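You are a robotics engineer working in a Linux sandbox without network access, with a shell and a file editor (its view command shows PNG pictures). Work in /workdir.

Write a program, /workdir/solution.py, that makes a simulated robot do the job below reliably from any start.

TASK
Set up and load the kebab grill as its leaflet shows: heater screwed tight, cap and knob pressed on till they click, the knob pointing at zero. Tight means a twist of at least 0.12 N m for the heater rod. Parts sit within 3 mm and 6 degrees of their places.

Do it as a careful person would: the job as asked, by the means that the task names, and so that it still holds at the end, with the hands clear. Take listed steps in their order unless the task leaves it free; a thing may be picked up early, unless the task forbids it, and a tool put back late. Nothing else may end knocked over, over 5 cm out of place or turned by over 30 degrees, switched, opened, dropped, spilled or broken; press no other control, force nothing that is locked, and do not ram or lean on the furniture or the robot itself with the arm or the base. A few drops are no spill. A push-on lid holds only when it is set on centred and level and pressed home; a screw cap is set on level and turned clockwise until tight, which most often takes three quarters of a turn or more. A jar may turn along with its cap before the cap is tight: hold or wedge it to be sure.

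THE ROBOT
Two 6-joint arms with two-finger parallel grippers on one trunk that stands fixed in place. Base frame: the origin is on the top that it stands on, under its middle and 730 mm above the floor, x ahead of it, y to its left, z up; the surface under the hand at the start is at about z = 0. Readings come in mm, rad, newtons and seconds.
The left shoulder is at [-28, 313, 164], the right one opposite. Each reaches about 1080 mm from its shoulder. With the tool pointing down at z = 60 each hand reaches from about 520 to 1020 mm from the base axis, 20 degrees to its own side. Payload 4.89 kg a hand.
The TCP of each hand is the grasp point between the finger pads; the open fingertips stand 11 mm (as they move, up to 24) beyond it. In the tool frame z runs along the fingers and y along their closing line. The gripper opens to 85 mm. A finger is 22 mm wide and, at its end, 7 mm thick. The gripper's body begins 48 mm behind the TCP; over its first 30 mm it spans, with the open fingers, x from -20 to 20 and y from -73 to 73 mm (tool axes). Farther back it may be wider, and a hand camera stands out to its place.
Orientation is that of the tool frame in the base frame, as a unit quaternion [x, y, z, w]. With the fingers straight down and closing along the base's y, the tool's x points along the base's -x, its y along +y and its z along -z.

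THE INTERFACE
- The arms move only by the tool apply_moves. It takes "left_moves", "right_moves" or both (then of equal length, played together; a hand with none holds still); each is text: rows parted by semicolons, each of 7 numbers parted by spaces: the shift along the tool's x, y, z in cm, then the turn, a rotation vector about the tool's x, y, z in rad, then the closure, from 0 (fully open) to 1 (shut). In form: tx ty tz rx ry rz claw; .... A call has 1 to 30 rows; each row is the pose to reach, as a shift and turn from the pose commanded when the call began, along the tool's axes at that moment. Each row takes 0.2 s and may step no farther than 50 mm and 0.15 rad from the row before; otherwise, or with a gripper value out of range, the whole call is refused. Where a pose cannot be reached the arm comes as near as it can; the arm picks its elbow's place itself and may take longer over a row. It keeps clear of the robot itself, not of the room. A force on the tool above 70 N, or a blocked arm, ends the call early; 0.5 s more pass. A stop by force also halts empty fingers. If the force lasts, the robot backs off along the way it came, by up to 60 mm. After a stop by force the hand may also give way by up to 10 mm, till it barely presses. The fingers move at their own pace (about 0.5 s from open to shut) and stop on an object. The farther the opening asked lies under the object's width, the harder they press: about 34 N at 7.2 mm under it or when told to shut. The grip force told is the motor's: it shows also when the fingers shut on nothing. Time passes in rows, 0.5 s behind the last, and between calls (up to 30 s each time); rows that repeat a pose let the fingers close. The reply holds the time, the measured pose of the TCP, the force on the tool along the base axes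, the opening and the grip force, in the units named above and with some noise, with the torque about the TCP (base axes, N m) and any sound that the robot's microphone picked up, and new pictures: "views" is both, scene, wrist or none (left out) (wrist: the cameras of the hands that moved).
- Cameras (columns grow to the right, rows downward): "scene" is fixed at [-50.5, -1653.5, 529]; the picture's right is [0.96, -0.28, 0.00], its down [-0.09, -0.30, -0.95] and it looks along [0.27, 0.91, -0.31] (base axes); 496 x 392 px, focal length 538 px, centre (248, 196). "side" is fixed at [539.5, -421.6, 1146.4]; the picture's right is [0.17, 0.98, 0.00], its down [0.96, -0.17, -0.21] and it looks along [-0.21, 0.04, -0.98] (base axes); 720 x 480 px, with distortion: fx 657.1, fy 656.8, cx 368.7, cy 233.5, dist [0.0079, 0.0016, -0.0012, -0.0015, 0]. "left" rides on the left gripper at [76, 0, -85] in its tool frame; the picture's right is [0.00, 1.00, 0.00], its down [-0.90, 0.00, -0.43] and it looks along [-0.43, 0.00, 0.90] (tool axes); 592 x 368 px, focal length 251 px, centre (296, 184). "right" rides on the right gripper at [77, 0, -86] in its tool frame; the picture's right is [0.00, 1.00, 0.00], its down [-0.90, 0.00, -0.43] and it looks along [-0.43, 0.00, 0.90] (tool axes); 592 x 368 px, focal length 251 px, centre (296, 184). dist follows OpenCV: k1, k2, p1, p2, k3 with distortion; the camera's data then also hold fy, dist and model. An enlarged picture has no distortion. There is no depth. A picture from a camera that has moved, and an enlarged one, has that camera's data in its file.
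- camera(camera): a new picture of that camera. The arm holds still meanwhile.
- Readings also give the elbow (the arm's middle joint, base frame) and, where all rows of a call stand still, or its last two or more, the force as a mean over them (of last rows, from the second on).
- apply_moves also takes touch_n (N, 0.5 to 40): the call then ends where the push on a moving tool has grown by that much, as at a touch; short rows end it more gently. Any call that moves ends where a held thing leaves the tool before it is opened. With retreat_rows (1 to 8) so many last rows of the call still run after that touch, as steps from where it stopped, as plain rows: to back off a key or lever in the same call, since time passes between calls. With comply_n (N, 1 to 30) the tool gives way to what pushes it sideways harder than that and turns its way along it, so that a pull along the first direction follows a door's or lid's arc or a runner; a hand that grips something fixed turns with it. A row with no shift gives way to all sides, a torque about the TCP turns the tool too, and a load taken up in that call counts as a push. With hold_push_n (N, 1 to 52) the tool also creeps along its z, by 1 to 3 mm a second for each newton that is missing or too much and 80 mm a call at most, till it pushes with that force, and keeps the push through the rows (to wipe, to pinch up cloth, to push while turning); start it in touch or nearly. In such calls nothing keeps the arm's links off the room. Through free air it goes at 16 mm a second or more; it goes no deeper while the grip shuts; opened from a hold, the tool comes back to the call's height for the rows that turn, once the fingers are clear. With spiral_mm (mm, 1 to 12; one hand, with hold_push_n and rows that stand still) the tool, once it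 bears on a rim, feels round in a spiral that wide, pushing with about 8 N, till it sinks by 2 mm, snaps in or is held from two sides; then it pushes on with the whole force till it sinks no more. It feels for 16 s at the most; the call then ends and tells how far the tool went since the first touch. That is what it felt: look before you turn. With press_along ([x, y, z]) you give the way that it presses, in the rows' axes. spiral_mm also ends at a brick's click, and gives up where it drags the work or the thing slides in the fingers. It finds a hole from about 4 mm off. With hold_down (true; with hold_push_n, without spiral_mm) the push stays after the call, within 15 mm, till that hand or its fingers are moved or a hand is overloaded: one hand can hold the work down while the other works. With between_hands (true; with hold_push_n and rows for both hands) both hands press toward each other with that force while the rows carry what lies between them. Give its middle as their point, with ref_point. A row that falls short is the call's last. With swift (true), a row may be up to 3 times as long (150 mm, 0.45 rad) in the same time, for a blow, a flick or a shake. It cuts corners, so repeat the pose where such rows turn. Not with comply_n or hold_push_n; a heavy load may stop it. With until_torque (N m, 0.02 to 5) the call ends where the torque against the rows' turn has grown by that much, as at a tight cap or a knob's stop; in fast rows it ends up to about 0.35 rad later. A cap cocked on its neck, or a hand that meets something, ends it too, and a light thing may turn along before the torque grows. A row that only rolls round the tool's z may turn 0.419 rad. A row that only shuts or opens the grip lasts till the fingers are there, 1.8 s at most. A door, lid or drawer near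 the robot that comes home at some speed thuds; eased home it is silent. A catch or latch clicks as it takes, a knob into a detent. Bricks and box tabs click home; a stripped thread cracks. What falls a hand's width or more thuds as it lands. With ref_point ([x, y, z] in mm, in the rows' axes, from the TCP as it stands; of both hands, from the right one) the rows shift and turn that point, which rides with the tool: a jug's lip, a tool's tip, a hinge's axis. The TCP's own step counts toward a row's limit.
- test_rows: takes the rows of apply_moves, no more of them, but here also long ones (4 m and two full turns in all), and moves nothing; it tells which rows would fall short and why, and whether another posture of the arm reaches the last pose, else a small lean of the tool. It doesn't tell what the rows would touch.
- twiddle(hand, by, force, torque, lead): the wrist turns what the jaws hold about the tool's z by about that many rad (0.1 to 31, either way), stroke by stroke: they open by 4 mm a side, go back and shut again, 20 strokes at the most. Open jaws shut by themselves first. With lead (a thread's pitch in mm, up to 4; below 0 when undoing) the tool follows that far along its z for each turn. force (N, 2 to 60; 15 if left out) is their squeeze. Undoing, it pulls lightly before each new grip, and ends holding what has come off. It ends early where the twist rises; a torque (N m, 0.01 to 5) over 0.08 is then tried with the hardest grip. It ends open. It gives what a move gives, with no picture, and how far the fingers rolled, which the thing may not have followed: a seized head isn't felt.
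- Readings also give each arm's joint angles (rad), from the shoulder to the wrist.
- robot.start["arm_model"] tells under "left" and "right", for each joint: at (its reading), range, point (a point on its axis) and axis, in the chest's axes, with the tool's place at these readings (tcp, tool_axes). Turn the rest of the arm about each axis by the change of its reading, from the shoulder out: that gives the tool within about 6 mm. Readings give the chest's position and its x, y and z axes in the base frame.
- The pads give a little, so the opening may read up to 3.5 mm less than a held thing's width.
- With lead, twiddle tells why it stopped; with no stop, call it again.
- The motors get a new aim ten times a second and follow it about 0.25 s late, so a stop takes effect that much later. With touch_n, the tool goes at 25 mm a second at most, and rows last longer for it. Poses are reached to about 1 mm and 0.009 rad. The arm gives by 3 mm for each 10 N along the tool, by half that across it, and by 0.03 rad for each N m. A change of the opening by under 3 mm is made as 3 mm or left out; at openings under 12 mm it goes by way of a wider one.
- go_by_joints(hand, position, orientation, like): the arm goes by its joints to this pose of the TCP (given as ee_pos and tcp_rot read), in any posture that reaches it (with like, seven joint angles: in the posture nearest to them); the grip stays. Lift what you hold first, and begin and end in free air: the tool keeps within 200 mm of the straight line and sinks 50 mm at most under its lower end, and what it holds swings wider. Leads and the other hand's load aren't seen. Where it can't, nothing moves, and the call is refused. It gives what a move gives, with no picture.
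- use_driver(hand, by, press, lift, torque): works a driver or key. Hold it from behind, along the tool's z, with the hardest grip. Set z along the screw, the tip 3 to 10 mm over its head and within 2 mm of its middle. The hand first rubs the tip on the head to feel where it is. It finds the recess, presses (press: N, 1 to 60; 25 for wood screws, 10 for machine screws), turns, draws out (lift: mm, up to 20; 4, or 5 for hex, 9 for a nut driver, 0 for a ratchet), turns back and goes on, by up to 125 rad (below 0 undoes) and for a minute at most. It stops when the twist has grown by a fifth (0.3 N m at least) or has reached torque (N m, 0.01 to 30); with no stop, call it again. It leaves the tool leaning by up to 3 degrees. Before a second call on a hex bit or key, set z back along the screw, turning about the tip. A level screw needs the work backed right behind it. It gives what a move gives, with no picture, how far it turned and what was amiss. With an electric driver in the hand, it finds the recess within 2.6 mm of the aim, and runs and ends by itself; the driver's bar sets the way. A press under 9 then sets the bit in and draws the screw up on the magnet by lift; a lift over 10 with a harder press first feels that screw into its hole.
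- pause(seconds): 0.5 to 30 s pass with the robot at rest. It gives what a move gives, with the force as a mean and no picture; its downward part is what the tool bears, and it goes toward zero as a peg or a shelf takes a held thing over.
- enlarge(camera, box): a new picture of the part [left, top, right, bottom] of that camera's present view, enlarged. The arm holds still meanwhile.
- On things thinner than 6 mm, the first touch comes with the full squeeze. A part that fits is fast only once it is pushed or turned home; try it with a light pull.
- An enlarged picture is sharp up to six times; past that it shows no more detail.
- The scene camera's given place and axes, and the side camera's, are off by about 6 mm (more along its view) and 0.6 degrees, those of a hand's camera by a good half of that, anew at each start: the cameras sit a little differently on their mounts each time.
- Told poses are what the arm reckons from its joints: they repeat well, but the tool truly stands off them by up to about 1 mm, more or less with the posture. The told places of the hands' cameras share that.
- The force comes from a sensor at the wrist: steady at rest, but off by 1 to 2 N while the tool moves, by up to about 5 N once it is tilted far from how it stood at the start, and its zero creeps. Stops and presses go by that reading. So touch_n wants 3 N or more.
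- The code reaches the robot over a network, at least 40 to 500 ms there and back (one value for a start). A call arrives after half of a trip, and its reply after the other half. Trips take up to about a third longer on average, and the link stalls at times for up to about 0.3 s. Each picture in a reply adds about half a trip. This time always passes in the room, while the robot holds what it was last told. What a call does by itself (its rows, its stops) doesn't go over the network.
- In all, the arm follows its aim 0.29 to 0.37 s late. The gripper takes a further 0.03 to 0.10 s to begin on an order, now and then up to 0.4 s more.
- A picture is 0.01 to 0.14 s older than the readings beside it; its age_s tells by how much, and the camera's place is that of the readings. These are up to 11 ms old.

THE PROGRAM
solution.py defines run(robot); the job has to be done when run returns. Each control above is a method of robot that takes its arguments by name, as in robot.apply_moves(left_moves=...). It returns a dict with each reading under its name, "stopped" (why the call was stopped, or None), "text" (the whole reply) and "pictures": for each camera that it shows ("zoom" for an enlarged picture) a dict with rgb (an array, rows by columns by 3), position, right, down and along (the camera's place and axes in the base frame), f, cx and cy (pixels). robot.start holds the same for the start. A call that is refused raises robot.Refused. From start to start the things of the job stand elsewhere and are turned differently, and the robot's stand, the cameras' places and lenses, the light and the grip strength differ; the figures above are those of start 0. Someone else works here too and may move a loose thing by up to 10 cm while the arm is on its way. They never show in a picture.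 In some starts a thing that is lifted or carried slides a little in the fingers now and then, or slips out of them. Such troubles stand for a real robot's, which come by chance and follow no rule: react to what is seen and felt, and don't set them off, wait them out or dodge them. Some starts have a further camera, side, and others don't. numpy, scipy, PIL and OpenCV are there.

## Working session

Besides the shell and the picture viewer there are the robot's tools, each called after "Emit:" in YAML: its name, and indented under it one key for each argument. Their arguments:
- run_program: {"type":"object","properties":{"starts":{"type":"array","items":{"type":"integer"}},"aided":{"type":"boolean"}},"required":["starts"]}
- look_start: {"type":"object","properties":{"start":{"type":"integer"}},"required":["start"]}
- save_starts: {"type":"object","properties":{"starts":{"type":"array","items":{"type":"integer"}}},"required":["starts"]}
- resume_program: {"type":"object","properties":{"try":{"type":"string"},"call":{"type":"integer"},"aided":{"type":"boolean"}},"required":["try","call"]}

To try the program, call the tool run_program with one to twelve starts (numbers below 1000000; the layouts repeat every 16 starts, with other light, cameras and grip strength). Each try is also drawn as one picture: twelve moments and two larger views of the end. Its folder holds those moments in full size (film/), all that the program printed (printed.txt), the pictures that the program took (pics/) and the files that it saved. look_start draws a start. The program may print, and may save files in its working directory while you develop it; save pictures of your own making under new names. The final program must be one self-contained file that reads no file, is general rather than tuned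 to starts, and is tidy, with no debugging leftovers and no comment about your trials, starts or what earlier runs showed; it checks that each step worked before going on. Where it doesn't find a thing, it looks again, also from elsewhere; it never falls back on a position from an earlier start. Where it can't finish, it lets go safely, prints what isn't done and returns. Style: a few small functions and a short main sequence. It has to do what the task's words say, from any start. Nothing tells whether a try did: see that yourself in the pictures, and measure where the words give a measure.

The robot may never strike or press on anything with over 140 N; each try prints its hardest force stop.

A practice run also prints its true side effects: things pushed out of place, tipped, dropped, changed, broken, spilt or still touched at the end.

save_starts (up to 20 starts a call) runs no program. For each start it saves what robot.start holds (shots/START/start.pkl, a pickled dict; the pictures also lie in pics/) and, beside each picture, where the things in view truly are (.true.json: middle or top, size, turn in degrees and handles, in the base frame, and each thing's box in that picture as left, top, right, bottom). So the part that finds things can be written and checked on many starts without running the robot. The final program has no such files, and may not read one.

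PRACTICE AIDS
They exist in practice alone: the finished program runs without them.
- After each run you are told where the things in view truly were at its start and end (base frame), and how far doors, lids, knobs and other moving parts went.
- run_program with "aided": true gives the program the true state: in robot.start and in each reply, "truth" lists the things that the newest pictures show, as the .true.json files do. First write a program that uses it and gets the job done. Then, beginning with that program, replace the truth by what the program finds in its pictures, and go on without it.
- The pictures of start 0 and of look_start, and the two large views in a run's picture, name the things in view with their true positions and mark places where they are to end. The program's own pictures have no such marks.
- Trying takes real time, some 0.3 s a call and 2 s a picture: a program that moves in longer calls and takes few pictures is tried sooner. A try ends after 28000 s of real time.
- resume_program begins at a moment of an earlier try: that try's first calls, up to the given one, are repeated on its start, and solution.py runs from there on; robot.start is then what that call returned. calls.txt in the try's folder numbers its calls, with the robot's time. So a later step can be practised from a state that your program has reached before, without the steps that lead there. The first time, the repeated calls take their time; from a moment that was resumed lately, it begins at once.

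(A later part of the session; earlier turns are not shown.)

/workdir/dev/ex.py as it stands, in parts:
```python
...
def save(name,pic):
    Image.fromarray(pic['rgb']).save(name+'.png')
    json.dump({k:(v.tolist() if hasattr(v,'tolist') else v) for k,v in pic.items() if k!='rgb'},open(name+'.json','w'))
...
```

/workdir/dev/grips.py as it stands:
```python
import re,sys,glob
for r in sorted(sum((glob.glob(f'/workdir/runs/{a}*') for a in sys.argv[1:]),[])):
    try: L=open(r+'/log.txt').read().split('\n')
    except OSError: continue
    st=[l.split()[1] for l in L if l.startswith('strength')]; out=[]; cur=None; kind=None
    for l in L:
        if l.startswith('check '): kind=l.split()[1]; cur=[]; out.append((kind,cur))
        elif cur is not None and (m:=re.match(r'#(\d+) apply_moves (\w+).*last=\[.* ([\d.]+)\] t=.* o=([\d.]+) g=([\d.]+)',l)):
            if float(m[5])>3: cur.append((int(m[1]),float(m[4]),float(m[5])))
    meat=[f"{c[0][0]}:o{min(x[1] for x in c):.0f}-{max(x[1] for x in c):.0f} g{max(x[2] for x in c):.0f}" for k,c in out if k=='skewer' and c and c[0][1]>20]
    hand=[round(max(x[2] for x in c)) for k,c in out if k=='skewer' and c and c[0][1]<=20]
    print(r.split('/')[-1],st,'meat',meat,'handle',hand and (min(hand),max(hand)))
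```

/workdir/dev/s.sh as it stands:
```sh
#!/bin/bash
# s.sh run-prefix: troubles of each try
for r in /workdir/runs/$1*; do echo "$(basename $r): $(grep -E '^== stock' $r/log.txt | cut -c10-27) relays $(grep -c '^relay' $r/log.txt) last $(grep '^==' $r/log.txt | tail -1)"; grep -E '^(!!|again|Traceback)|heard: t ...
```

Emit:
run_program:
  starts: [146,184,151,153,155,157]

```text
start 146: the program ran to its end; ended at 2378 s after 1030 calls; force stops 0; side effects: none; picture: runs/061_start146/film.png
truly, at the start (base frame, mm): grill base middle [343.0, -395.0, 38.0], turned -90.0 degrees; drip cup middle [527.0, -42.0, 9.0], turned -68.0 degrees; lamb skewer middle [403.0, -654.0, 15.0], turned -58.0 degrees; drip cup middle [318.0, -211.0, 19.0], turned 171.0 degrees; lamb skewer middle [352.0, -853.0, 15.0], turned 175.0 degrees; drip cup middle [163.0, -201.0, 9.0], turned -67.0 degrees; lamb skewer middle [227.0, -607.0, 29.0], turned 75.0 degrees; drip cup middle [73.0, -84.0, 9.0], turned 143.0 degrees; lamb skewer middle [148.0, -593.0, 15.0], turned -30.0 degrees; drip cup middle [237.0, -82.0, 19.0], turned 90.0 degrees; lamb skewer middle [401.0, -609.0, 15.0], turned -71.0 degrees; drip cup middle [444.0, 95.0, 9.0], turned 4.0 degrees; lamb skewer middle [153.0, -752.0, 15.0], turned -143.0 degrees; drip cup middle [181.0, 15.0, 14.0], turned 4.0 degrees; lamb skewer middle [163.0, -819.0, 15.0], turned 59.0 degrees; drip cup middle [313.0, -11.0, 19.0], turned 90.0 degrees
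truly, at the end (base frame, mm): grill base middle [343.0, -394.0, 38.0], turned -90.0 degrees; drip cup middle [403.0, -326.0, 59.0], turned 128.0 degrees; lamb skewer middle [405.0, -466.0, 139.0], turned 6.0 degrees; drip cup middle [443.0, -423.0, 59.0], turned 81.0 degrees; lamb skewer middle [311.0, -368.0, 139.0], turned 30.0 degrees; drip cup middle [443.0, -366.0, 59.0], turned 174.0 degrees; lamb skewer middle [446.0, -420.0, 139.0], turned 44.0 degrees; drip cup middle [347.0, -326.0, 59.0], turned -69.0 degrees; lamb skewer middle [350.0, -322.0, 139.0], turned -166.0 degrees; drip cup middle [404.0, -463.0, 59.0], turned -162.0 degrees; lamb skewer middle [403.0, -322.0, 139.0], turned -129.0 degrees; drip cup middle [307.0, -367.0, 59.0], turned -159.0 degrees; lamb skewer middle [351.0, -465.0, 139.0], turned 66.0 degrees; drip cup middle [306.0, -423.0, 59.0], turned -60.0 degrees; lamb skewer middle [311.0, -420.0, 139.0], turned -30.0 degrees; drip cup middle [347.0, -463.0, 59.0], turned 152.0 degrees
The grill is set up and loaded.
1030 1

start 184: the program ran to its end; ended at 2932 s after 1121 calls; force stops 0; side effects: none; picture: runs/061_start184/film.png
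truly, at the start (base frame, mm): grill base middle [292.0, -445.0, 38.0], turned -90.0 degrees; drip cup middle [103.0, -239.0, 9.0], turned 168.0 degrees; lamb skewer middle [389.0, -619.0, 15.0], turned 105.0 degrees; drip cup middle [277.0, -281.0, 19.0], turned 131.0 degrees; lamb skewer middle [322.0, -673.0, 21.0], turned 94.0 degrees; drip cup middle [180.0, -184.0, 19.0], turned 87.0 degrees; lamb skewer middle [122.0, -681.0, 15.0], turned 160.0 degrees; drip cup middle [263.0, -204.0, 19.0], turned 90.0 degrees; lamb skewer middle [318.0, -609.0, 21.0], turned -90.0 degrees; drip cup middle [47.0, -129.0, 9.0], turned -80.0 degrees; lamb skewer middle [351.0, -770.0, 15.0], turned -10.0 degrees; drip cup middle [262.0, -78.0, 19.0], turned 152.0 degrees; lamb skewer middle [228.0, -773.0, 42.0], turned 145.0 degrees; drip cup middle [187.0, -61.0, 19.0], turned 90.0 degrees; lamb skewer middle [104.0, -539.0, 15.0], turned 81.0 degrees; drip cup middle [367.0, 36.0, 9.0], turned -140.0 degrees
truly, at the end (base frame, mm): grill base middle [309.0, -419.0, 38.0], turned -113.0 degrees; drip cup middle [338.0, -506.0, 59.0], turned -47.0 degrees; lamb skewer middle [286.0, -383.0, 139.0], turned 24.0 degrees; drip cup middle [413.0, -433.0, 59.0], turned 82.0 degrees; lamb skewer middle [287.0, -480.0, 139.0], turned -6.0 degrees; drip cup middle [391.0, -380.0, 59.0], turned 96.0 degrees; lamb skewer middle [416.0, -431.0, 139.0], turned 21.0 degrees; drip cup middle [390.0, -485.0, 59.0], turned -97.0 degrees; lamb skewer middle [342.0, -356.0, 139.0], turned -102.0 degrees; drip cup middle [287.0, -379.0, 59.0], turned 4.0 degrees; lamb skewer middle [261.0, -434.0, 139.0], turned 87.0 degrees; drip cup middle [339.0, -358.0, 59.0], turned 42.0 degrees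; lamb skewer middle [391.0, -377.0, 139.0], turned -42.0 degrees; drip cup middle [286.0, -484.0, 59.0], turned 36.0 degrees; lamb skewer middle [337.0, -502.0, 139.0], turned 0.0 degrees; drip cup middle [264.0, -432.0, 59.0], turned 66.0 degrees
The grill is set up and loaded.
1121 1

start 151: the program ran to its end; ended at 2533 s after 1130 calls; force stops 0; side effects: none; picture: runs/061_start151/film.png
truly, at the start (base frame, mm): grill base middle [349.0, -499.0, 38.0], turned -89.0 degrees; drip cup middle [237.0, -325.0, 19.0], turned 90.0 degrees; lamb skewer middle [162.0, -908.0, 15.0], turned -98.0 degrees; drip cup middle [332.0, -340.0, 19.0], turned 94.0 degrees; lamb skewer middle [225.0, -781.0, 29.0], turned 142.0 degrees; drip cup middle [333.0, -22.0, 9.0], turned 110.0 degrees; lamb skewer middle [365.0, -830.0, 15.0], turned 173.0 degrees; drip cup middle [317.0, -198.0, 19.0], turned -27.0 degrees; lamb skewer middle [176.0, -754.0, 32.0], turned 120.0 degrees; drip cup middle [528.0, -137.0, 9.0], turned -79.0 degrees; lamb skewer middle [361.0, -726.0, 21.0], turned -45.0 degrees; drip cup middle [460.0, -43.0, 9.0], turned -16.0 degrees; lamb skewer middle [118.0, -707.0, 15.0], turned 20.0 degrees; drip cup middle [211.0, -140.0, 19.0], turned 148.0 degrees; lamb skewer middle [430.0, -726.0, 15.0], turned -23.0 degrees; drip cup middle [333.0, -100.0, 19.0], turned -3.0 degrees
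truly, at the end (base frame, mm): grill base middle [349.0, -489.0, 38.0], turned -110.0 degrees; drip cup middle [453.0, -498.0, 59.0], turned 87.0 degrees; lamb skewer middle [310.0, -502.0, 139.0], turned -51.0 degrees; drip cup middle [433.0, -551.0, 59.0], turned -76.0 degrees; lamb skewer middle [380.0, -424.0, 139.0], turned 31.0 degrees; drip cup middle [325.0, -450.0, 59.0], turned 4.0 degrees; lamb skewer middle [332.0, -558.0, 139.0], turned 11.0 degrees; drip cup middle [381.0, -575.0, 59.0], turned 121.0 degrees; lamb skewer middle [386.0, -572.0, 139.0], turned 165.0 degrees; drip cup middle [429.0, -447.0, 59.0], turned -168.0 degrees; lamb skewer middle [433.0, -450.0, 139.0], turned -170.0 degrees; drip cup middle [306.0, -503.0, 59.0], turned 57.0 degrees; lamb skewer middle [326.0, -450.0, 139.0], turned 24.0 degrees; drip cup middle [329.0, -554.0, 59.0], turned -135.0 degrees; lamb skewer middle [433.0, -555.0, 139.0], turned 145.0 degrees; drip cup middle [377.0, -427.0, 59.0], turned -142.0 degrees
The grill is set up and loaded.
1130 2

start 153: the program ran to its end; ended at 2718 s after 1062 calls; force stops 0; side effects: none; picture: runs/061_start153/film.png
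truly, at the start (base frame, mm): grill base middle [342.0, -495.0, 38.0], turned -90.0 degrees; drip cup middle [237.0, -325.0, 19.0], turned 90.0 degrees; lamb skewer middle [293.0, -948.0, 15.0], turned -70.0 degrees; drip cup middle [335.0, -336.0, 19.0], turned -170.0 degrees; lamb skewer middle [183.0, -858.0, 21.0], turned -132.0 degrees; drip cup middle [88.0, -191.0, 9.0], turned -100.0 degrees; lamb skewer middle [185.0, -568.0, 15.0], turned -139.0 degrees; drip cup middle [451.0, -11.0, 9.0], turned 27.0 degrees; lamb skewer middle [260.0, -830.0, 25.0], turned 80.0 degrees; drip cup middle [342.0, -23.0, 9.0], turned -54.0 degrees; lamb skewer middle [382.0, -777.0, 19.0], turned 128.0 degrees; drip cup middle [313.0, -182.0, 19.0], turned 90.0 degrees; lamb skewer middle [417.0, -710.0, 15.0], turned 121.0 degrees; drip cup middle [148.0, -312.0, 9.0], turned -113.0 degrees; lamb skewer middle [89.0, -624.0, 15.0], turned -154.0 degrees; drip cup middle [131.0, -86.0, 9.0], turned 108.0 degrees
truly, at the end (base frame, mm): grill base middle [348.0, -479.0, 38.0], turned -113.0 degrees; drip cup middle [452.0, -493.0, 59.0], turned 115.0 degrees; lamb skewer middle [305.0, -495.0, 139.0], turned -103.0 degrees; drip cup middle [429.0, -544.0, 59.0], turned 5.0 degrees; lamb skewer middle [321.0, -542.0, 139.0], turned -9.0 degrees; drip cup middle [325.0, -543.0, 59.0], turned -41.0 degrees; lamb skewer middle [428.0, -442.0, 139.0], turned -14.0 degrees; drip cup middle [327.0, -439.0, 59.0], turned -54.0 degrees; lamb skewer middle [330.0, -437.0, 139.0], turned 52.0 degrees; drip cup middle [379.0, -418.0, 59.0], turned -162.0 degrees; lamb skewer middle [383.0, -418.0, 139.0], turned -9.0 degrees; drip cup middle [431.0, -440.0, 59.0], turned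 58.0 degrees; lamb skewer middle [425.0, -544.0, 139.0], turned 126.0 degrees; drip cup middle [377.0, -565.0, 59.0], turned 78.0 degrees; lamb skewer middle [374.0, -568.0, 139.0], turned 125.0 degrees; drip cup middle [305.0, -490.0, 59.0], turned 29.0 degrees
The grill is set up and loaded.
1062 0

start 155: the program ran to its end; ended at 2401 s after 1003 calls; force stops 0; side effects: none; picture: runs/061_start155/film.png
truly, at the start (base frame, mm): grill base middle [309.0, -85.0, 38.0], turned -89.0 degrees; drip cup middle [237.0, 75.0, 19.0], turned 90.0 degrees; lamb skewer middle [476.0, -190.0, 15.0], turned 152.0 degrees; drip cup middle [312.0, 195.0, 19.0], turned -23.0 degrees; lamb skewer middle [453.0, -350.0, 15.0], turned 4.0 degrees; drip cup middle [349.0, 373.0, 9.0], turned 120.0 degrees; lamb skewer middle [406.0, -304.0, 15.0], turned 162.0 degrees; drip cup middle [130.0, 139.0, 9.0], turned -90.0 degrees; lamb skewer middle [185.0, -274.0, 15.0], turned -10.0 degrees; drip cup middle [310.0, 287.0, 19.0], turned -18.0 degrees; lamb skewer middle [253.0, -544.0, 15.0], turned -94.0 degrees; drip cup middle [524.0, 340.0, 9.0], turned -61.0 degrees; lamb skewer middle [248.0, -176.0, 15.0], turned 66.0 degrees; drip cup middle [237.0, 289.0, 19.0], turned 90.0 degrees; lamb skewer middle [361.0, -394.0, 30.0], turned 129.0 degrees; drip cup middle [108.0, 240.0, 9.0], turned 117.0 degrees
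truly, at the end (base frame, mm): grill base middle [310.0, -85.0, 38.0], turned -90.0 degrees; drip cup middle [411.0, -56.0, 59.0], turned -57.0 degrees; lamb skewer middle [314.0, -20.0, 139.0], turned 147.0 degrees; drip cup middle [370.0, -17.0, 59.0], turned -110.0 degrees; lamb skewer middle [413.0, -117.0, 139.0], turned 165.0 degrees; drip cup middle [314.0, -153.0, 59.0], turned 63.0 degrees; lamb skewer middle [373.0, -150.0, 139.0], turned 89.0 degrees; drip cup middle [411.0, -114.0, 59.0], turned -117.0 degrees; lamb skewer middle [407.0, -54.0, 139.0], turned -81.0 degrees; drip cup middle [314.0, -17.0, 59.0], turned -164.0 degrees; lamb skewer middle [277.0, -116.0, 139.0], turned -165.0 degrees; drip cup middle [274.0, -113.0, 59.0], turned -150.0 degrees; lamb skewer middle [369.0, -20.0, 139.0], turned 112.0 degrees; drip cup middle [370.0, -153.0, 59.0], turned 60.0 degrees; lamb skewer middle [270.0, -57.0, 139.0], turned 52.0 degrees; drip cup middle [274.0, -56.0, 59.0], turned 15.0 degrees
The grill is set up and loaded.
1003 1

start 157: the program ran to its end; ended at 2156 s after 982 calls; force stops 0; side effects: none; picture: runs/061_start157/film.png
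truly, at the start (base frame, mm): grill base middle [357.0, -391.0, 38.0], turned -89.0 degrees; drip cup middle [105.0, -84.0, 9.0], turned -33.0 degrees; lamb skewer middle [384.0, -603.0, 15.0], turned -177.0 degrees; drip cup middle [313.0, -225.0, 19.0], turned 90.0 degrees; lamb skewer middle [375.0, -810.0, 18.0], turned 144.0 degrees; drip cup middle [291.0, -153.0, 19.0], turned -91.0 degrees; lamb skewer middle [410.0, -705.0, 17.0], turned -61.0 degrees; drip cup middle [274.0, -68.0, 19.0], turned 71.0 degrees; lamb skewer middle [434.0, -575.0, 15.0], turned 32.0 degrees; drip cup middle [101.0, 5.0, 9.0], turned -110.0 degrees; lamb skewer middle [172.0, -462.0, 15.0], turned -6.0 degrees; drip cup middle [167.0, -324.0, 9.0], turned -81.0 degrees; lamb skewer middle [195.0, -646.0, 15.0], turned -19.0 degrees; drip cup middle [67.0, -260.0, 9.0], turned 157.0 degrees; lamb skewer middle [301.0, -622.0, 32.0], turned 142.0 degrees; drip cup middle [431.0, 62.0, 9.0], turned -125.0 degrees
truly, at the end (base frame, mm): grill base middle [358.0, -392.0, 38.0], turned -90.0 degrees; drip cup middle [361.0, -323.0, 59.0], turned 93.0 degrees; lamb skewer middle [460.0, -423.0, 139.0], turned -137.0 degrees; drip cup middle [459.0, -419.0, 59.0], turned 16.0 degrees; lamb skewer middle [325.0, -363.0, 139.0], turned 31.0 degrees; drip cup middle [420.0, -460.0, 59.0], turned 17.0 degrees; lamb skewer middle [360.0, -320.0, 139.0], turned 30.0 degrees; drip cup middle [418.0, -323.0, 59.0], turned -7.0 degrees; lamb skewer middle [457.0, -367.0, 139.0], turned 16.0 degrees; drip cup middle [322.0, -364.0, 59.0], turned 11.0 degrees; lamb skewer middle [421.0, -326.0, 139.0], turned 30.0 degrees; drip cup middle [458.0, -363.0, 59.0], turned -59.0 degrees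; lamb skewer middle [365.0, -457.0, 139.0], turned 46.0 degrees; drip cup middle [363.0, -460.0, 59.0], turned 20.0 degrees; lamb skewer middle [421.0, -463.0, 139.0], turned 115.0 degrees; drip cup middle [323.0, -421.0, 59.0], turned -118.0 degrees
The grill is set up and loaded.
982 0
```

```bash
cd /workdir/dev; cat data.py | head -60; ./s.sh 061; for r in ../runs/061*; do grep "^mark" $r/log.txt | tr '\n' ' '; echo; done; ls ../runs/061_start146/pics | tail -3
```

```text
import sys,glob,pickle,json,time; sys.path.insert(0,'/workdir/dev')
from lib import *
from PIL import Image
np.set_printoptions(precision=2,suppress=True,linewidth=160)
def mk(d):
    v=View.__new__(View); v.__dict__.update(d); v.cache={}; return v
def survey_views(s):
    f=sorted(glob.glob(f'/workdir/runs/01[01]_start{s}/views.pkl'))[-1]
    d=pickle.load(open(f,'rb'))
    return {k:([mk(x) for x in v] if k=='first' else (v[0],[mk(x) for x in v[1]])) for k,v in d.items()}
def truth(s):
    th={}
    for f in glob.glob(f'/workdir/shots/{s}/pics/*.true.json'):
        for t in json.load(open(f))['things']: th[(t['name'],tuple(t['centre']))]=t
    return list(th.values())
def tile(ims,cols):
    H=max(i.shape[0] for i in ims); W=max(i.shape[1] for i in ims); rows=-(-len(ims)//cols)
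    m=np.zeros((rows*H,cols*W,3),np.uint8)
    for k,im in enumerate(ims): m[k//cols*H:k//cols*H+im.shape[0],k%cols*W:k%cols*W+im.shape[1]]=im
    return m
def show(im,name='m'): Image.fromarray(im).save(f'/workdir/tmp/{name}.png')
def overlay(view,parts,scale=1,color=(0,255,255),paints=False,dens=2):
    im=cv2.resize(view.rgb,None,fx=scale,fy=scale,interpolation=cv2.INTER_CUBIC)
    for p in parts:
        m=p.kind.marks(apply(inv(p.T),at(view.T)[None])[0],dens)
        uv=((view.project(apply(p.T,m[:,:3]))+0.5)*scale).astype(int)
        for (u,v),c in zip(uv,m[:,7]):
            if 0<=u<im.shape[1] and 0<=v<im.shape[0] and (c<0 or paints): im[v,u]=color if c<0 else (255,255,0)
    return im
def tiltof(T): return round(float(np.degrees(np.arccos(np.clip(T[2,2],-1,1)))))
def f(x,n=0): return np.round(np.asarray(x,float),n).astype(int if n==0 else float).tolist()
def load(run):
    d=pickle.load(open(f'/workdir/runs/{run}/views.pkl','rb'))
    return {k:([mk(x) for x in v] if isinstance(v,list) else v) for k,v in d.items()}
def _hide(self,parts):
    if not hasattr(self,'robot'):
        self.base=self.hidden.copy(); self.robot=np.zeros((0,4))
    _h(self,parts)
    if hasattr(self,'base'): self.hidden|=self.base
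_h=View.hide; View.hide=_hide
exec(open('/workdir/dev/ck.py').read())
def world(run,first=True):
    fs=sorted(glob.glob(f'/workdir/runs/{run}/ck_*.pkl'),key=lambda s:int(s.split('_')[-1][:-4]))
    w=restore(fs[0] if first is True else fs[-1] if first is False else f'/workdir/runs/{run}/ck_{first}.pkl')
    return w,[mk(x) for x in w.extra or []]
def pic(run,n,w,side,opening=85):
    fn=glob.glob(f'/workdir/runs/{run}/pics/{n:03d}_*.png')[0]; j=json.load(open(fn[:-4]+'.json'))
    j['rgb']=np.array(Image.open(fn).convert('RGB')); arm=getattr(w,side)
    v=View(j,arm,np.zeros((0,4))); v.tool=v.told@inv(CAMERA); h=hand_spheres(opening)
    v.robot=np.c_[apply(v.tool,h[:,:3]),h[:,3]]; v.hide(()); return v
import re
def picfile(run,n):
    calls=[int(m[1]) for l in open(f'/workdir/runs/{run}/log.txt') if (m:=re.match(r'#(\d+) (enlarge|camera)',l))]
    fs=sorted(glob.glob(f'/workdir/runs/{run}/pics/*.png'),key=lambda s:int(s.split('/')[-1].split('_')[0]))
    fs=fs[len(fs)-len(calls):]
    return next(x for c,x in zip(calls,fs) if c>=n)
def img(run,n): return np.array(Image.open(picfile(run,n)).convert('RGB'))
def pic(run,n,w,side,opening=85):
    fn=picfile(run,n); j=json.load(open(fn[:-4]+'.json'))
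    j['rgb']=img(run,n); arm=getattr(w,side)
061_start146: [1, 1, 1, 8, 1, 8] relays 9 last == knob 0 1027 2480
938 knob is not in hand;

061_start151: [1, 1, 1, 8, 1, 8] relays 8 last == knob 0 1127 2542
415 cup is not in hand;713 a skewer is not where it was seen;

061_start153: [1, 1, 1, 8, 1, 8] relays 9 last == knob 0 1059 2715

061_start155: [1, 1, 1, 8, 1, 8] relays 8 last == knob 0 1000 2446
668 fingers met something beside skewer;

061_start157: [1, 1, 1, 8, 1, 8] relays 7 last == knob 0 979 2284

061_start184: [1, 1, 1, 8, 1, 8] relays 14 last == knob 0 1118 2920
486 cup is not in hand;

mark 0.81 
mark 0.44 
mark -0.31 
mark 0.26 
mark -0.09 
mark 0.02 
983_zoom.png
990_zoom.json
990_zoom.png
```

```bash
cd /workdir/dev; cat > knobs.py <<'E'
import sys,glob,numpy as np,cv2
from PIL import Image
ims=[]
for r in sorted(sum((glob.glob(f'/workdir/runs/{a}*') for a in sys.argv[1:]),[])):
    fs=sorted(glob.glob(r+'/pics/*.png'),key=lambda s:int(s.split('/')[-1].split('_')[0]))
    im=cv2.resize(np.array(Image.open(fs[-1]).convert('RGB')),(370,230),interpolation=cv2.INTER_AREA)
    cv2.putText(im,r.split('/')[-1],(4,14),0,0.5,(255,255,0),1); ims.append(im)
cols=4; rows=-(-len(ims)//cols); m=np.zeros((rows*230,cols*370,3),np.uint8)
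for k,im in enumerate(ims): m[k//cols*230:k//cols*230+230,k%cols*370:k%cols*370+370]=im
Image.fromarray(m).save('/workdir/tmp/m.png')
E
python3 knobs.py 052 053 055 061; python3 grips.py 061 | cut -c1-220
```

```text
061_start146 ['25.8', '25.5'] meat ['498:o29-29 g20', '554:o28-28 g20'] handle (15, 19)
061_start151 ['34.7', '37.0'] meat ['640:o28-28 g9', '867:o29-29 g12', '1020:o29-29 g13'] handle (15, 20)
061_start153 ['36.6', '36.0'] meat ['568:o28-28 g16', '628:o29-29 g20', '816:o28-28 g16'] handle (21, 26)
061_start155 ['24.8', '26.8'] meat ['487:o28-28 g14', '546:o28-28 g13', '607:o28-28 g12', '852:o29-29 g16'] handle (12, 14)
061_start157 ['49.3', '37.2'] meat ['743:o28-28 g14'] handle (17, 25)
061_start184 ['20.5', '20.2'] meat ['557:o29-29 g24', '678:o29-29 g24', '754:o29-29 g24', '944:o29-29 g24'] handle (13, 16)
```

View /workdir/tmp/m.png

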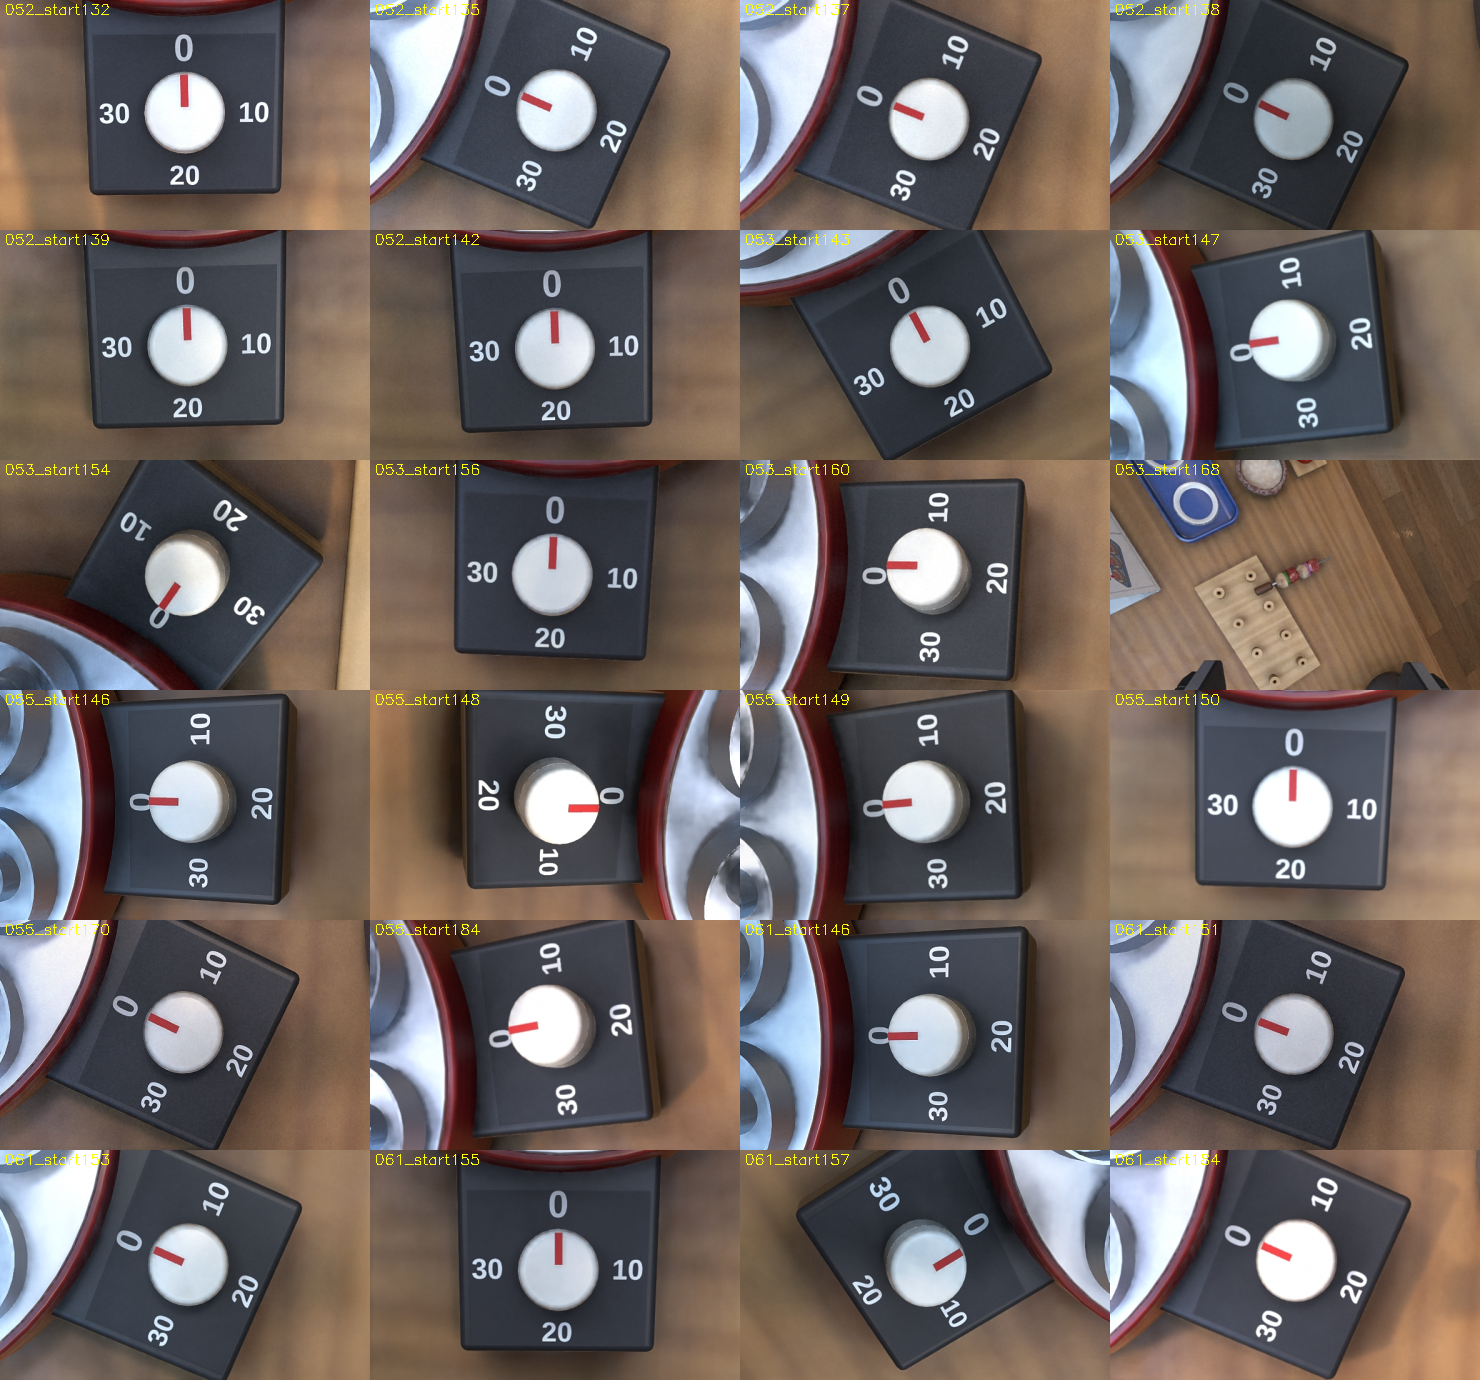

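Emit:
run_program:
  starts: [158,159,161,162,186,200]

```text
start 158: the program ran to its end; ended at 2371 s after 1011 calls; force stops 0; side effects: none; picture: runs/062_start158/film.png
truly, at the start (base frame, mm): grill base middle [355.0, -16.0, 38.0], turned -86.0 degrees; drip cup middle [237.0, 175.0, 19.0], turned 90.0 degrees; lamb skewer middle [237.0, -199.0, 33.0], turned 13.0 degrees; drip cup middle [313.0, 175.0, 19.0], turned 90.0 degrees; lamb skewer middle [383.0, -350.0, 33.0], turned -24.0 degrees; drip cup middle [125.0, 181.0, 9.0], turned 54.0 degrees; lamb skewer middle [253.0, -360.0, 25.0], turned -102.0 degrees; drip cup middle [313.0, 246.0, 19.0], turned 90.0 degrees; lamb skewer middle [175.0, -198.0, 16.0], turned 48.0 degrees; drip cup middle [239.0, 285.0, 19.0], turned -177.0 degrees; lamb skewer middle [435.0, -372.0, 15.0], turned -142.0 degrees; drip cup middle [313.0, 318.0, 19.0], turned 90.0 degrees; lamb skewer middle [326.0, -471.0, 15.0], turned -107.0 degrees; drip cup middle [92.0, 296.0, 9.0], turned -28.0 degrees; lamb skewer middle [175.0, 29.0, 15.0], turned -55.0 degrees; drip cup middle [296.0, 418.0, 19.0], turned 157.0 degrees
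truly, at the end (base frame, mm): grill base middle [355.0, -16.0, 38.0], turned -86.0 degrees; drip cup middle [454.0, 19.0, 59.0], turned 123.0 degrees; lamb skewer middle [460.0, -41.0, 139.0], turned -84.0 degrees; drip cup middle [457.0, -37.0, 59.0], turned -101.0 degrees; lamb skewer middle [318.0, 13.0, 139.0], turned -145.0 degrees; drip cup middle [411.0, 57.0, 59.0], turned -177.0 degrees; lamb skewer middle [421.0, -80.0, 139.0], turned 93.0 degrees; drip cup middle [420.0, -79.0, 59.0], turned 142.0 degrees; lamb skewer middle [415.0, 60.0, 139.0], turned 79.0 degrees; drip cup middle [364.0, -83.0, 59.0], turned 142.0 degrees; lamb skewer middle [355.0, 56.0, 139.0], turned 33.0 degrees; drip cup middle [317.0, 11.0, 59.0], turned 4.0 degrees; lamb skewer middle [324.0, -49.0, 139.0], turned -161.0 degrees; drip cup middle [354.0, 53.0, 59.0], turned -161.0 degrees; lamb skewer middle [456.0, 16.0, 139.0], turned 168.0 degrees; drip cup middle [321.0, -46.0, 59.0], turned 40.0 degrees
The grill is set up and loaded.
1011 2

start 159: the program ran to its end; ended at 2244 s after 1062 calls; force stops 0; side effects: none; picture: runs/062_start159/film.png
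truly, at the start (base frame, mm): grill base middle [303.0, -296.0, 38.0], turned -89.0 degrees; drip cup middle [83.0, -185.0, 9.0], turned -78.0 degrees; lamb skewer middle [407.0, -591.0, 15.0], turned 81.0 degrees; drip cup middle [269.0, -109.0, 19.0], turned 171.0 degrees; lamb skewer middle [344.0, -522.0, 32.0], turned -2.0 degrees; drip cup middle [131.0, 15.0, 9.0], turned -151.0 degrees; lamb skewer middle [405.0, -639.0, 15.0], turned 61.0 degrees; drip cup middle [515.0, -24.0, 9.0], turned 2.0 degrees; lamb skewer middle [164.0, -661.0, 15.0], turned -50.0 degrees; drip cup middle [87.0, 126.0, 9.0], turned 44.0 degrees; lamb skewer middle [431.0, -557.0, 15.0], turned 84.0 degrees; drip cup middle [252.0, 22.0, 19.0], turned -2.0 degrees; lamb skewer middle [315.0, -735.0, 21.0], turned -148.0 degrees; drip cup middle [237.0, 89.0, 19.0], turned 90.0 degrees; lamb skewer middle [375.0, -743.0, 15.0], turned -3.0 degrees; drip cup middle [421.0, 179.0, 9.0], turned 161.0 degrees
truly, at the end (base frame, mm): grill base middle [303.0, -293.0, 38.0], turned -90.0 degrees; drip cup middle [404.0, -321.0, 59.0], turned 90.0 degrees; lamb skewer middle [270.0, -268.0, 139.0], turned 30.0 degrees; drip cup middle [404.0, -264.0, 59.0], turned 68.0 degrees; lamb skewer middle [406.0, -325.0, 139.0], turned -87.0 degrees; drip cup middle [307.0, -225.0, 59.0], turned -74.0 degrees; lamb skewer middle [308.0, -365.0, 139.0], turned 14.0 degrees; drip cup middle [364.0, -225.0, 59.0], turned -67.0 degrees; lamb skewer middle [365.0, -228.0, 139.0], turned 49.0 degrees; drip cup middle [267.0, -322.0, 59.0], turned -178.0 degrees; lamb skewer middle [365.0, -365.0, 139.0], turned -105.0 degrees; drip cup middle [364.0, -361.0, 59.0], turned -45.0 degrees; lamb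 skewer middle [402.0, -262.0, 139.0], turned -36.0 degrees; drip cup middle [308.0, -361.0, 59.0], turned 59.0 degrees; lamb skewer middle [271.0, -321.0, 139.0], turned 66.0 degrees; drip cup middle [268.0, -265.0, 59.0], turned 43.0 degrees
The grill is set up and loaded.
1062 2

start 161: the program ran to its end; ended at 2257 s after 897 calls; force stops 0; side effects: none; picture: runs/062_start161/film.png
truly, at the start (base frame, mm): grill base middle [356.0, 7.0, 38.0], turned -90.0 degrees; drip cup middle [245.0, 162.0, 19.0], turned 90.0 degrees; lamb skewer middle [167.0, -260.0, 15.0], turned -24.0 degrees; drip cup middle [321.0, 163.0, 19.0], turned 90.0 degrees; lamb skewer middle [212.0, -437.0, 15.0], turned -59.0 degrees; drip cup middle [339.0, 379.0, 19.0], turned -158.0 degrees; lamb skewer middle [401.0, -158.0, 15.0], turned -39.0 degrees; drip cup middle [347.0, 485.0, 9.0], turned 110.0 degrees; lamb skewer middle [415.0, -388.0, 15.0], turned 141.0 degrees; drip cup middle [244.0, 305.0, 19.0], turned 90.0 degrees; lamb skewer middle [173.0, -8.0, 15.0], turned 149.0 degrees; drip cup middle [330.0, 236.0, 19.0], turned -86.0 degrees; lamb skewer middle [467.0, -197.0, 15.0], turned -48.0 degrees; drip cup middle [218.0, 400.0, 19.0], turned -134.0 degrees; lamb skewer middle [163.0, -121.0, 15.0], turned -53.0 degrees; drip cup middle [111.0, 289.0, 9.0], turned -179.0 degrees
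truly, at the end (base frame, mm): grill base middle [357.0, 7.0, 38.0], turned -91.0 degrees; drip cup middle [458.0, 33.0, 59.0], turned -149.0 degrees; lamb skewer middle [324.0, 40.0, 139.0], turned 12.0 degrees; drip cup middle [457.0, -24.0, 59.0], turned -94.0 degrees; lamb skewer middle [363.0, -64.0, 139.0], turned 177.0 degrees; drip cup middle [419.0, 73.0, 59.0], turned 25.0 degrees; lamb skewer middle [455.0, 31.0, 139.0], turned 157.0 degrees; drip cup middle [363.0, 75.0, 59.0], turned -11.0 degrees; lamb skewer middle [322.0, -18.0, 139.0], turned 103.0 degrees; drip cup middle [360.0, -62.0, 59.0], turned 43.0 degrees; lamb skewer middle [456.0, -21.0, 139.0], turned 103.0 degrees; drip cup middle [416.0, -63.0, 59.0], turned 5.0 degrees; lamb skewer middle [423.0, 75.0, 139.0], turned 103.0 degrees; drip cup middle [321.0, 35.0, 59.0], turned 78.0 degrees; lamb skewer middle [415.0, -68.0, 139.0], turned 89.0 degrees; drip cup middle [321.0, -21.0, 59.0], turned 89.0 degrees
The grill is set up and loaded.
897 0

start 162: the program ran to its end; ended at 2639 s after 1057 calls; force stops 0; side effects: none; picture: runs/062_start162/film.png
truly, at the start (base frame, mm): grill base middle [343.0, -395.0, 38.0], turned -90.0 degrees; drip cup middle [527.0, -42.0, 9.0], turned -68.0 degrees; lamb skewer middle [403.0, -654.0, 15.0], turned -58.0 degrees; drip cup middle [318.0, -211.0, 19.0], turned 171.0 degrees; lamb skewer middle [352.0, -853.0, 15.0], turned 175.0 degrees; drip cup middle [163.0, -201.0, 9.0], turned -67.0 degrees; lamb skewer middle [227.0, -607.0, 29.0], turned 75.0 degrees; drip cup middle [73.0, -84.0, 9.0], turned 143.0 degrees; lamb skewer middle [148.0, -593.0, 15.0], turned -30.0 degrees; drip cup middle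 [237.0, -82.0, 19.0], turned 90.0 degrees; lamb skewer middle [401.0, -609.0, 15.0], turned -71.0 degrees; drip cup middle [444.0, 95.0, 9.0], turned 4.0 degrees; lamb skewer middle [153.0, -752.0, 15.0], turned -143.0 degrees; drip cup middle [181.0, 15.0, 14.0], turned 4.0 degrees; lamb skewer middle [163.0, -819.0, 15.0], turned 59.0 degrees; drip cup middle [313.0, -11.0, 19.0], turned 90.0 degrees
truly, at the end (base frame, mm): grill base middle [344.0, -393.0, 38.0], turned -90.0 degrees; drip cup middle [405.0, -326.0, 59.0], turned 119.0 degrees; lamb skewer middle [405.0, -466.0, 139.0], turned 6.0 degrees; drip cup middle [444.0, -422.0, 59.0], turned 77.0 degrees; lamb skewer middle [312.0, -365.0, 139.0], turned 29.0 degrees; drip cup middle [445.0, -365.0, 59.0], turned -55.0 degrees; lamb skewer middle [441.0, -421.0, 139.0], turned 46.0 degrees; drip cup middle [348.0, -325.0, 59.0], turned -71.0 degrees; lamb skewer middle [347.0, -329.0, 139.0], turned -166.0 degrees; drip cup middle [404.0, -462.0, 59.0], turned -174.0 degrees; lamb skewer middle [405.0, -330.0, 139.0], turned -129.0 degrees; drip cup middle [308.0, -365.0, 59.0], turned 153.0 degrees; lamb skewer middle [349.0, -459.0, 139.0], turned 44.0 degrees; drip cup middle [308.0, -422.0, 59.0], turned -61.0 degrees; lamb skewer middle [310.0, -425.0, 139.0], turned -31.0 degrees; drip cup middle [347.0, -461.0, 59.0], turned 165.0 degrees
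The grill is set up and loaded.
1057 3

start 186: the program ran to its end; ended at 2426 s after 1072 calls; force stops 0; side effects: none; picture: runs/062_start186/film.png
truly, at the start (base frame, mm): grill base middle [293.0, -445.0, 38.0], turned -90.0 degrees; drip cup middle [19.0, -282.0, 9.0], turned 70.0 degrees; lamb skewer middle [100.0, -572.0, 15.0], turned 123.0 degrees; drip cup middle [206.0, -278.0, 19.0], turned -162.0 degrees; lamb skewer middle [139.0, -822.0, 22.0], turned 131.0 degrees; drip cup middle [270.0, -32.0, 19.0], turned 38.0 degrees; lamb skewer middle [118.0, -730.0, 15.0], turned -13.0 degrees; drip cup middle [420.0, -3.0, 9.0], turned 93.0 degrees; lamb skewer middle [319.0, -632.0, 21.0], turned -137.0 degrees; drip cup middle [84.0, -99.0, 9.0], turned -10.0 degrees; lamb skewer middle [233.0, -596.0, 38.0], turned 141.0 degrees; drip cup middle [277.0, -163.0, 19.0], turned 36.0 degrees; lamb skewer middle [381.0, -713.0, 15.0], turned 109.0 degrees; drip cup middle [172.0, -10.0, 14.0], turned -178.0 degrees; lamb skewer middle [173.0, -886.0, 16.0], turned 120.0 degrees; drip cup middle [282.0, -294.0, 19.0], turned -98.0 degrees
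truly, at the end (base frame, mm): grill base middle [313.0, -423.0, 38.0], turned -109.0 degrees; drip cup middle [349.0, -507.0, 59.0], turned -88.0 degrees; lamb skewer middle [421.0, -426.0, 139.0], turned -40.0 degrees; drip cup middle [400.0, -482.0, 59.0], turned 107.0 degrees; lamb skewer middle [299.0, -486.0, 139.0], turned -44.0 degrees; drip cup middle [339.0, -360.0, 59.0], turned -114.0 degrees; lamb skewer middle [392.0, -374.0, 139.0], turned 12.0 degrees; drip cup middle [289.0, -385.0, 59.0], turned 13.0 degrees; lamb skewer middle [341.0, -364.0, 139.0], turned 48.0 degrees; drip cup middle [295.0, -490.0, 59.0], turned -89.0 degrees; lamb skewer middle [402.0, -479.0, 139.0], turned 111.0 degrees; drip cup middle [393.0, -378.0, 59.0], turned -64.0 degrees; lamb skewer middle [353.0, -507.0, 139.0], turned 147.0 degrees; drip cup middle [270.0, -439.0, 59.0], turned -156.0 degrees; lamb skewer middle [274.0, -441.0, 139.0], turned 56.0 degrees; drip cup middle [418.0, -429.0, 59.0], turned -145.0 degrees
The grill is set up and loaded.
1072 1

start 200: the program ran to its end; ended at 2719 s after 1160 calls; force stops 0; side effects: none; picture: runs/062_start200/film.png
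truly, at the start (base frame, mm): grill base middle [292.0, -445.0, 38.0], turned -90.0 degrees; drip cup middle [103.0, -239.0, 9.0], turned 168.0 degrees; lamb skewer middle [389.0, -619.0, 15.0], turned 105.0 degrees; drip cup middle [277.0, -281.0, 19.0], turned 131.0 degrees; lamb skewer middle [322.0, -673.0, 21.0], turned 94.0 degrees; drip cup middle [180.0, -184.0, 19.0], turned 87.0 degrees; lamb skewer middle [122.0, -681.0, 15.0], turned 160.0 degrees; drip cup middle [263.0, -204.0, 19.0], turned 90.0 degrees; lamb skewer middle [318.0, -609.0, 21.0], turned -90.0 degrees; drip cup middle [47.0, -129.0, 9.0], turned -80.0 degrees; lamb skewer middle [351.0, -770.0, 15.0], turned -10.0 degrees; drip cup middle [262.0, -78.0, 19.0], turned 152.0 degrees; lamb skewer middle [228.0, -773.0, 42.0], turned 145.0 degrees; drip cup middle [187.0, -61.0, 19.0], turned 90.0 degrees; lamb skewer middle [104.0, -539.0, 15.0], turned 81.0 degrees; drip cup middle [367.0, 36.0, 9.0], turned -140.0 degrees
truly, at the end (base frame, mm): grill base middle [312.0, -418.0, 38.0], turned -113.0 degrees; drip cup middle [342.0, -504.0, 59.0], turned 93.0 degrees; lamb skewer middle [338.0, -358.0, 139.0], turned 20.0 degrees; drip cup middle [416.0, -431.0, 59.0], turned 155.0 degrees; lamb skewer middle [340.0, -507.0, 139.0], turned 158.0 degrees; drip cup middle [395.0, -379.0, 59.0], turned 112.0 degrees; lamb skewer middle [418.0, -427.0, 139.0], turned -8.0 degrees; drip cup middle [394.0, -483.0, 59.0], turned -110.0 degrees; lamb skewer middle [394.0, -479.0, 139.0], turned 48.0 degrees; drip cup middle [291.0, -378.0, 59.0], turned 23.0 degrees; lamb skewer middle [292.0, -479.0, 139.0], turned -8.0 degrees; drip cup middle [290.0, -483.0, 59.0], turned -88.0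 degrees; lamb skewer middle [399.0, -379.0, 139.0], turned -43.0 degrees; drip cup middle [343.0, -356.0, 59.0], turned -7.0 degrees; lamb skewer middle [286.0, -380.0, 139.0], turned 22.0 degrees; drip cup middle [269.0, -430.0, 59.0], turned 66.0 degrees
The grill is set up and loaded.
1160 1
```

```bash
cd /workdir/dev; ./s.sh 062; python3 grips.py 062 | cut -c1-220; for r in ../runs/062*; do grep "^mark" $r/log.txt | tr '\n' ' '; done
```

```text
062_start158: [1, 1, 1, 8, 1, 8] relays 10 last == knob 0 1008 2092
303 cup is not in hand;487 no way to move cup;

062_start159: [1, 1, 1, 8, 1, 8] relays 9 last == knob 0 1059 1961
764 skewer is not in hand;944 skewer is not in hand;

062_start161: [1, 1, 1, 8, 1, 8] relays 4 last == knob 0 894 2006

062_start162: [1, 1, 1, 8, 1, 8] relays 8 last == knob 0 1054 2254
293 cup is not in hand;327 cup is not in hand;713 fingers met something beside skewer;

062_start186: [1, 1, 1, 8, 1, 8] relays 7 last == knob 0 1069 2159
478 cup does not sit right;

062_start200: [1, 1, 1, 8, 1, 8] relays 13 last == knob 0 1157 2480
226 cap is not in hand;again: cup does not go down;

062_start158 ['52.7', '47.3'] meat ['864:o29-29 g16'] handle (14, 23)
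062_start159 ['34.1', '30.7'] meat ['680:o28-28 g20'] handle (19, 25)
062_start161 ['29.7', '29.8'] meat ['469:o29-29 g22', '534:o29-29 g21', '794:o29-29 g21'] handle (17, 20)
062_start162 ['21.2', '21.0'] meat ['562:o28-29 g26', '628:o27-28 g18', '733:o28-28 g23'] handle (14, 17)
062_start186 ['43.4', '41.1'] meat ['582:o29-29 g13', '700:o29-29 g12'] handle (20, 24)
062_start200 ['32.4', '41.2'] meat ['573:o29-29 g20', '666:o28-28 g10', '689:o29-29 g21', '765:o29-29 g18'] handle (22, 29)
mark -0.04 mark -1.56 mark 0.47 mark 0.72 mark 0.0 mark -1.65 
```

```bash
cd /workdir/dev; cat t.sh; W=170 ./t.sh 062_start159 755 772; echo; W=170 ./t.sh 062_start159 932 950
```

```text
#!/bin/bash
# t.sh run from [to]: terse trace
awk -v a=$2 -v b=${3:-99999} '/^#/{n=substr($1,2)+0} n>=a&&n<=b&&/^(!!|==|relay|leg|inspect|look_for|again|mark|grill)/' /workdir/runs/$1/log.txt | sed -E 's/, /,/g; s/np.float64//g; s/array//g; s/([0-9]{2,})\.[0-9]+/\1/g; s/(\.[0-9])[0-9]+/\1/g; s/-0\.0/0/g; s/\.0\b//g; s/inspect /i /; s/skewer/sk/; s/ moved.*//; s/leg inf.*/INF/' | tr '\n' ';' | cut -c1-${W:-1500}; echo
!! 764 the sk is not in the hand;== sk 4 764 1442;grill 0.4 [0.3,-0.2,0] 0;


i sk [371,-832,14] [0,1,0] 0.4;INF;relay 10 right [-0.9,-0.2,0] [279,-743,14] [-1,0,0];!! 944 the sk is not in the hand;== sk 1 944 1752;grill 0.4 [-1.2,0.3,0] 0.5;
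```

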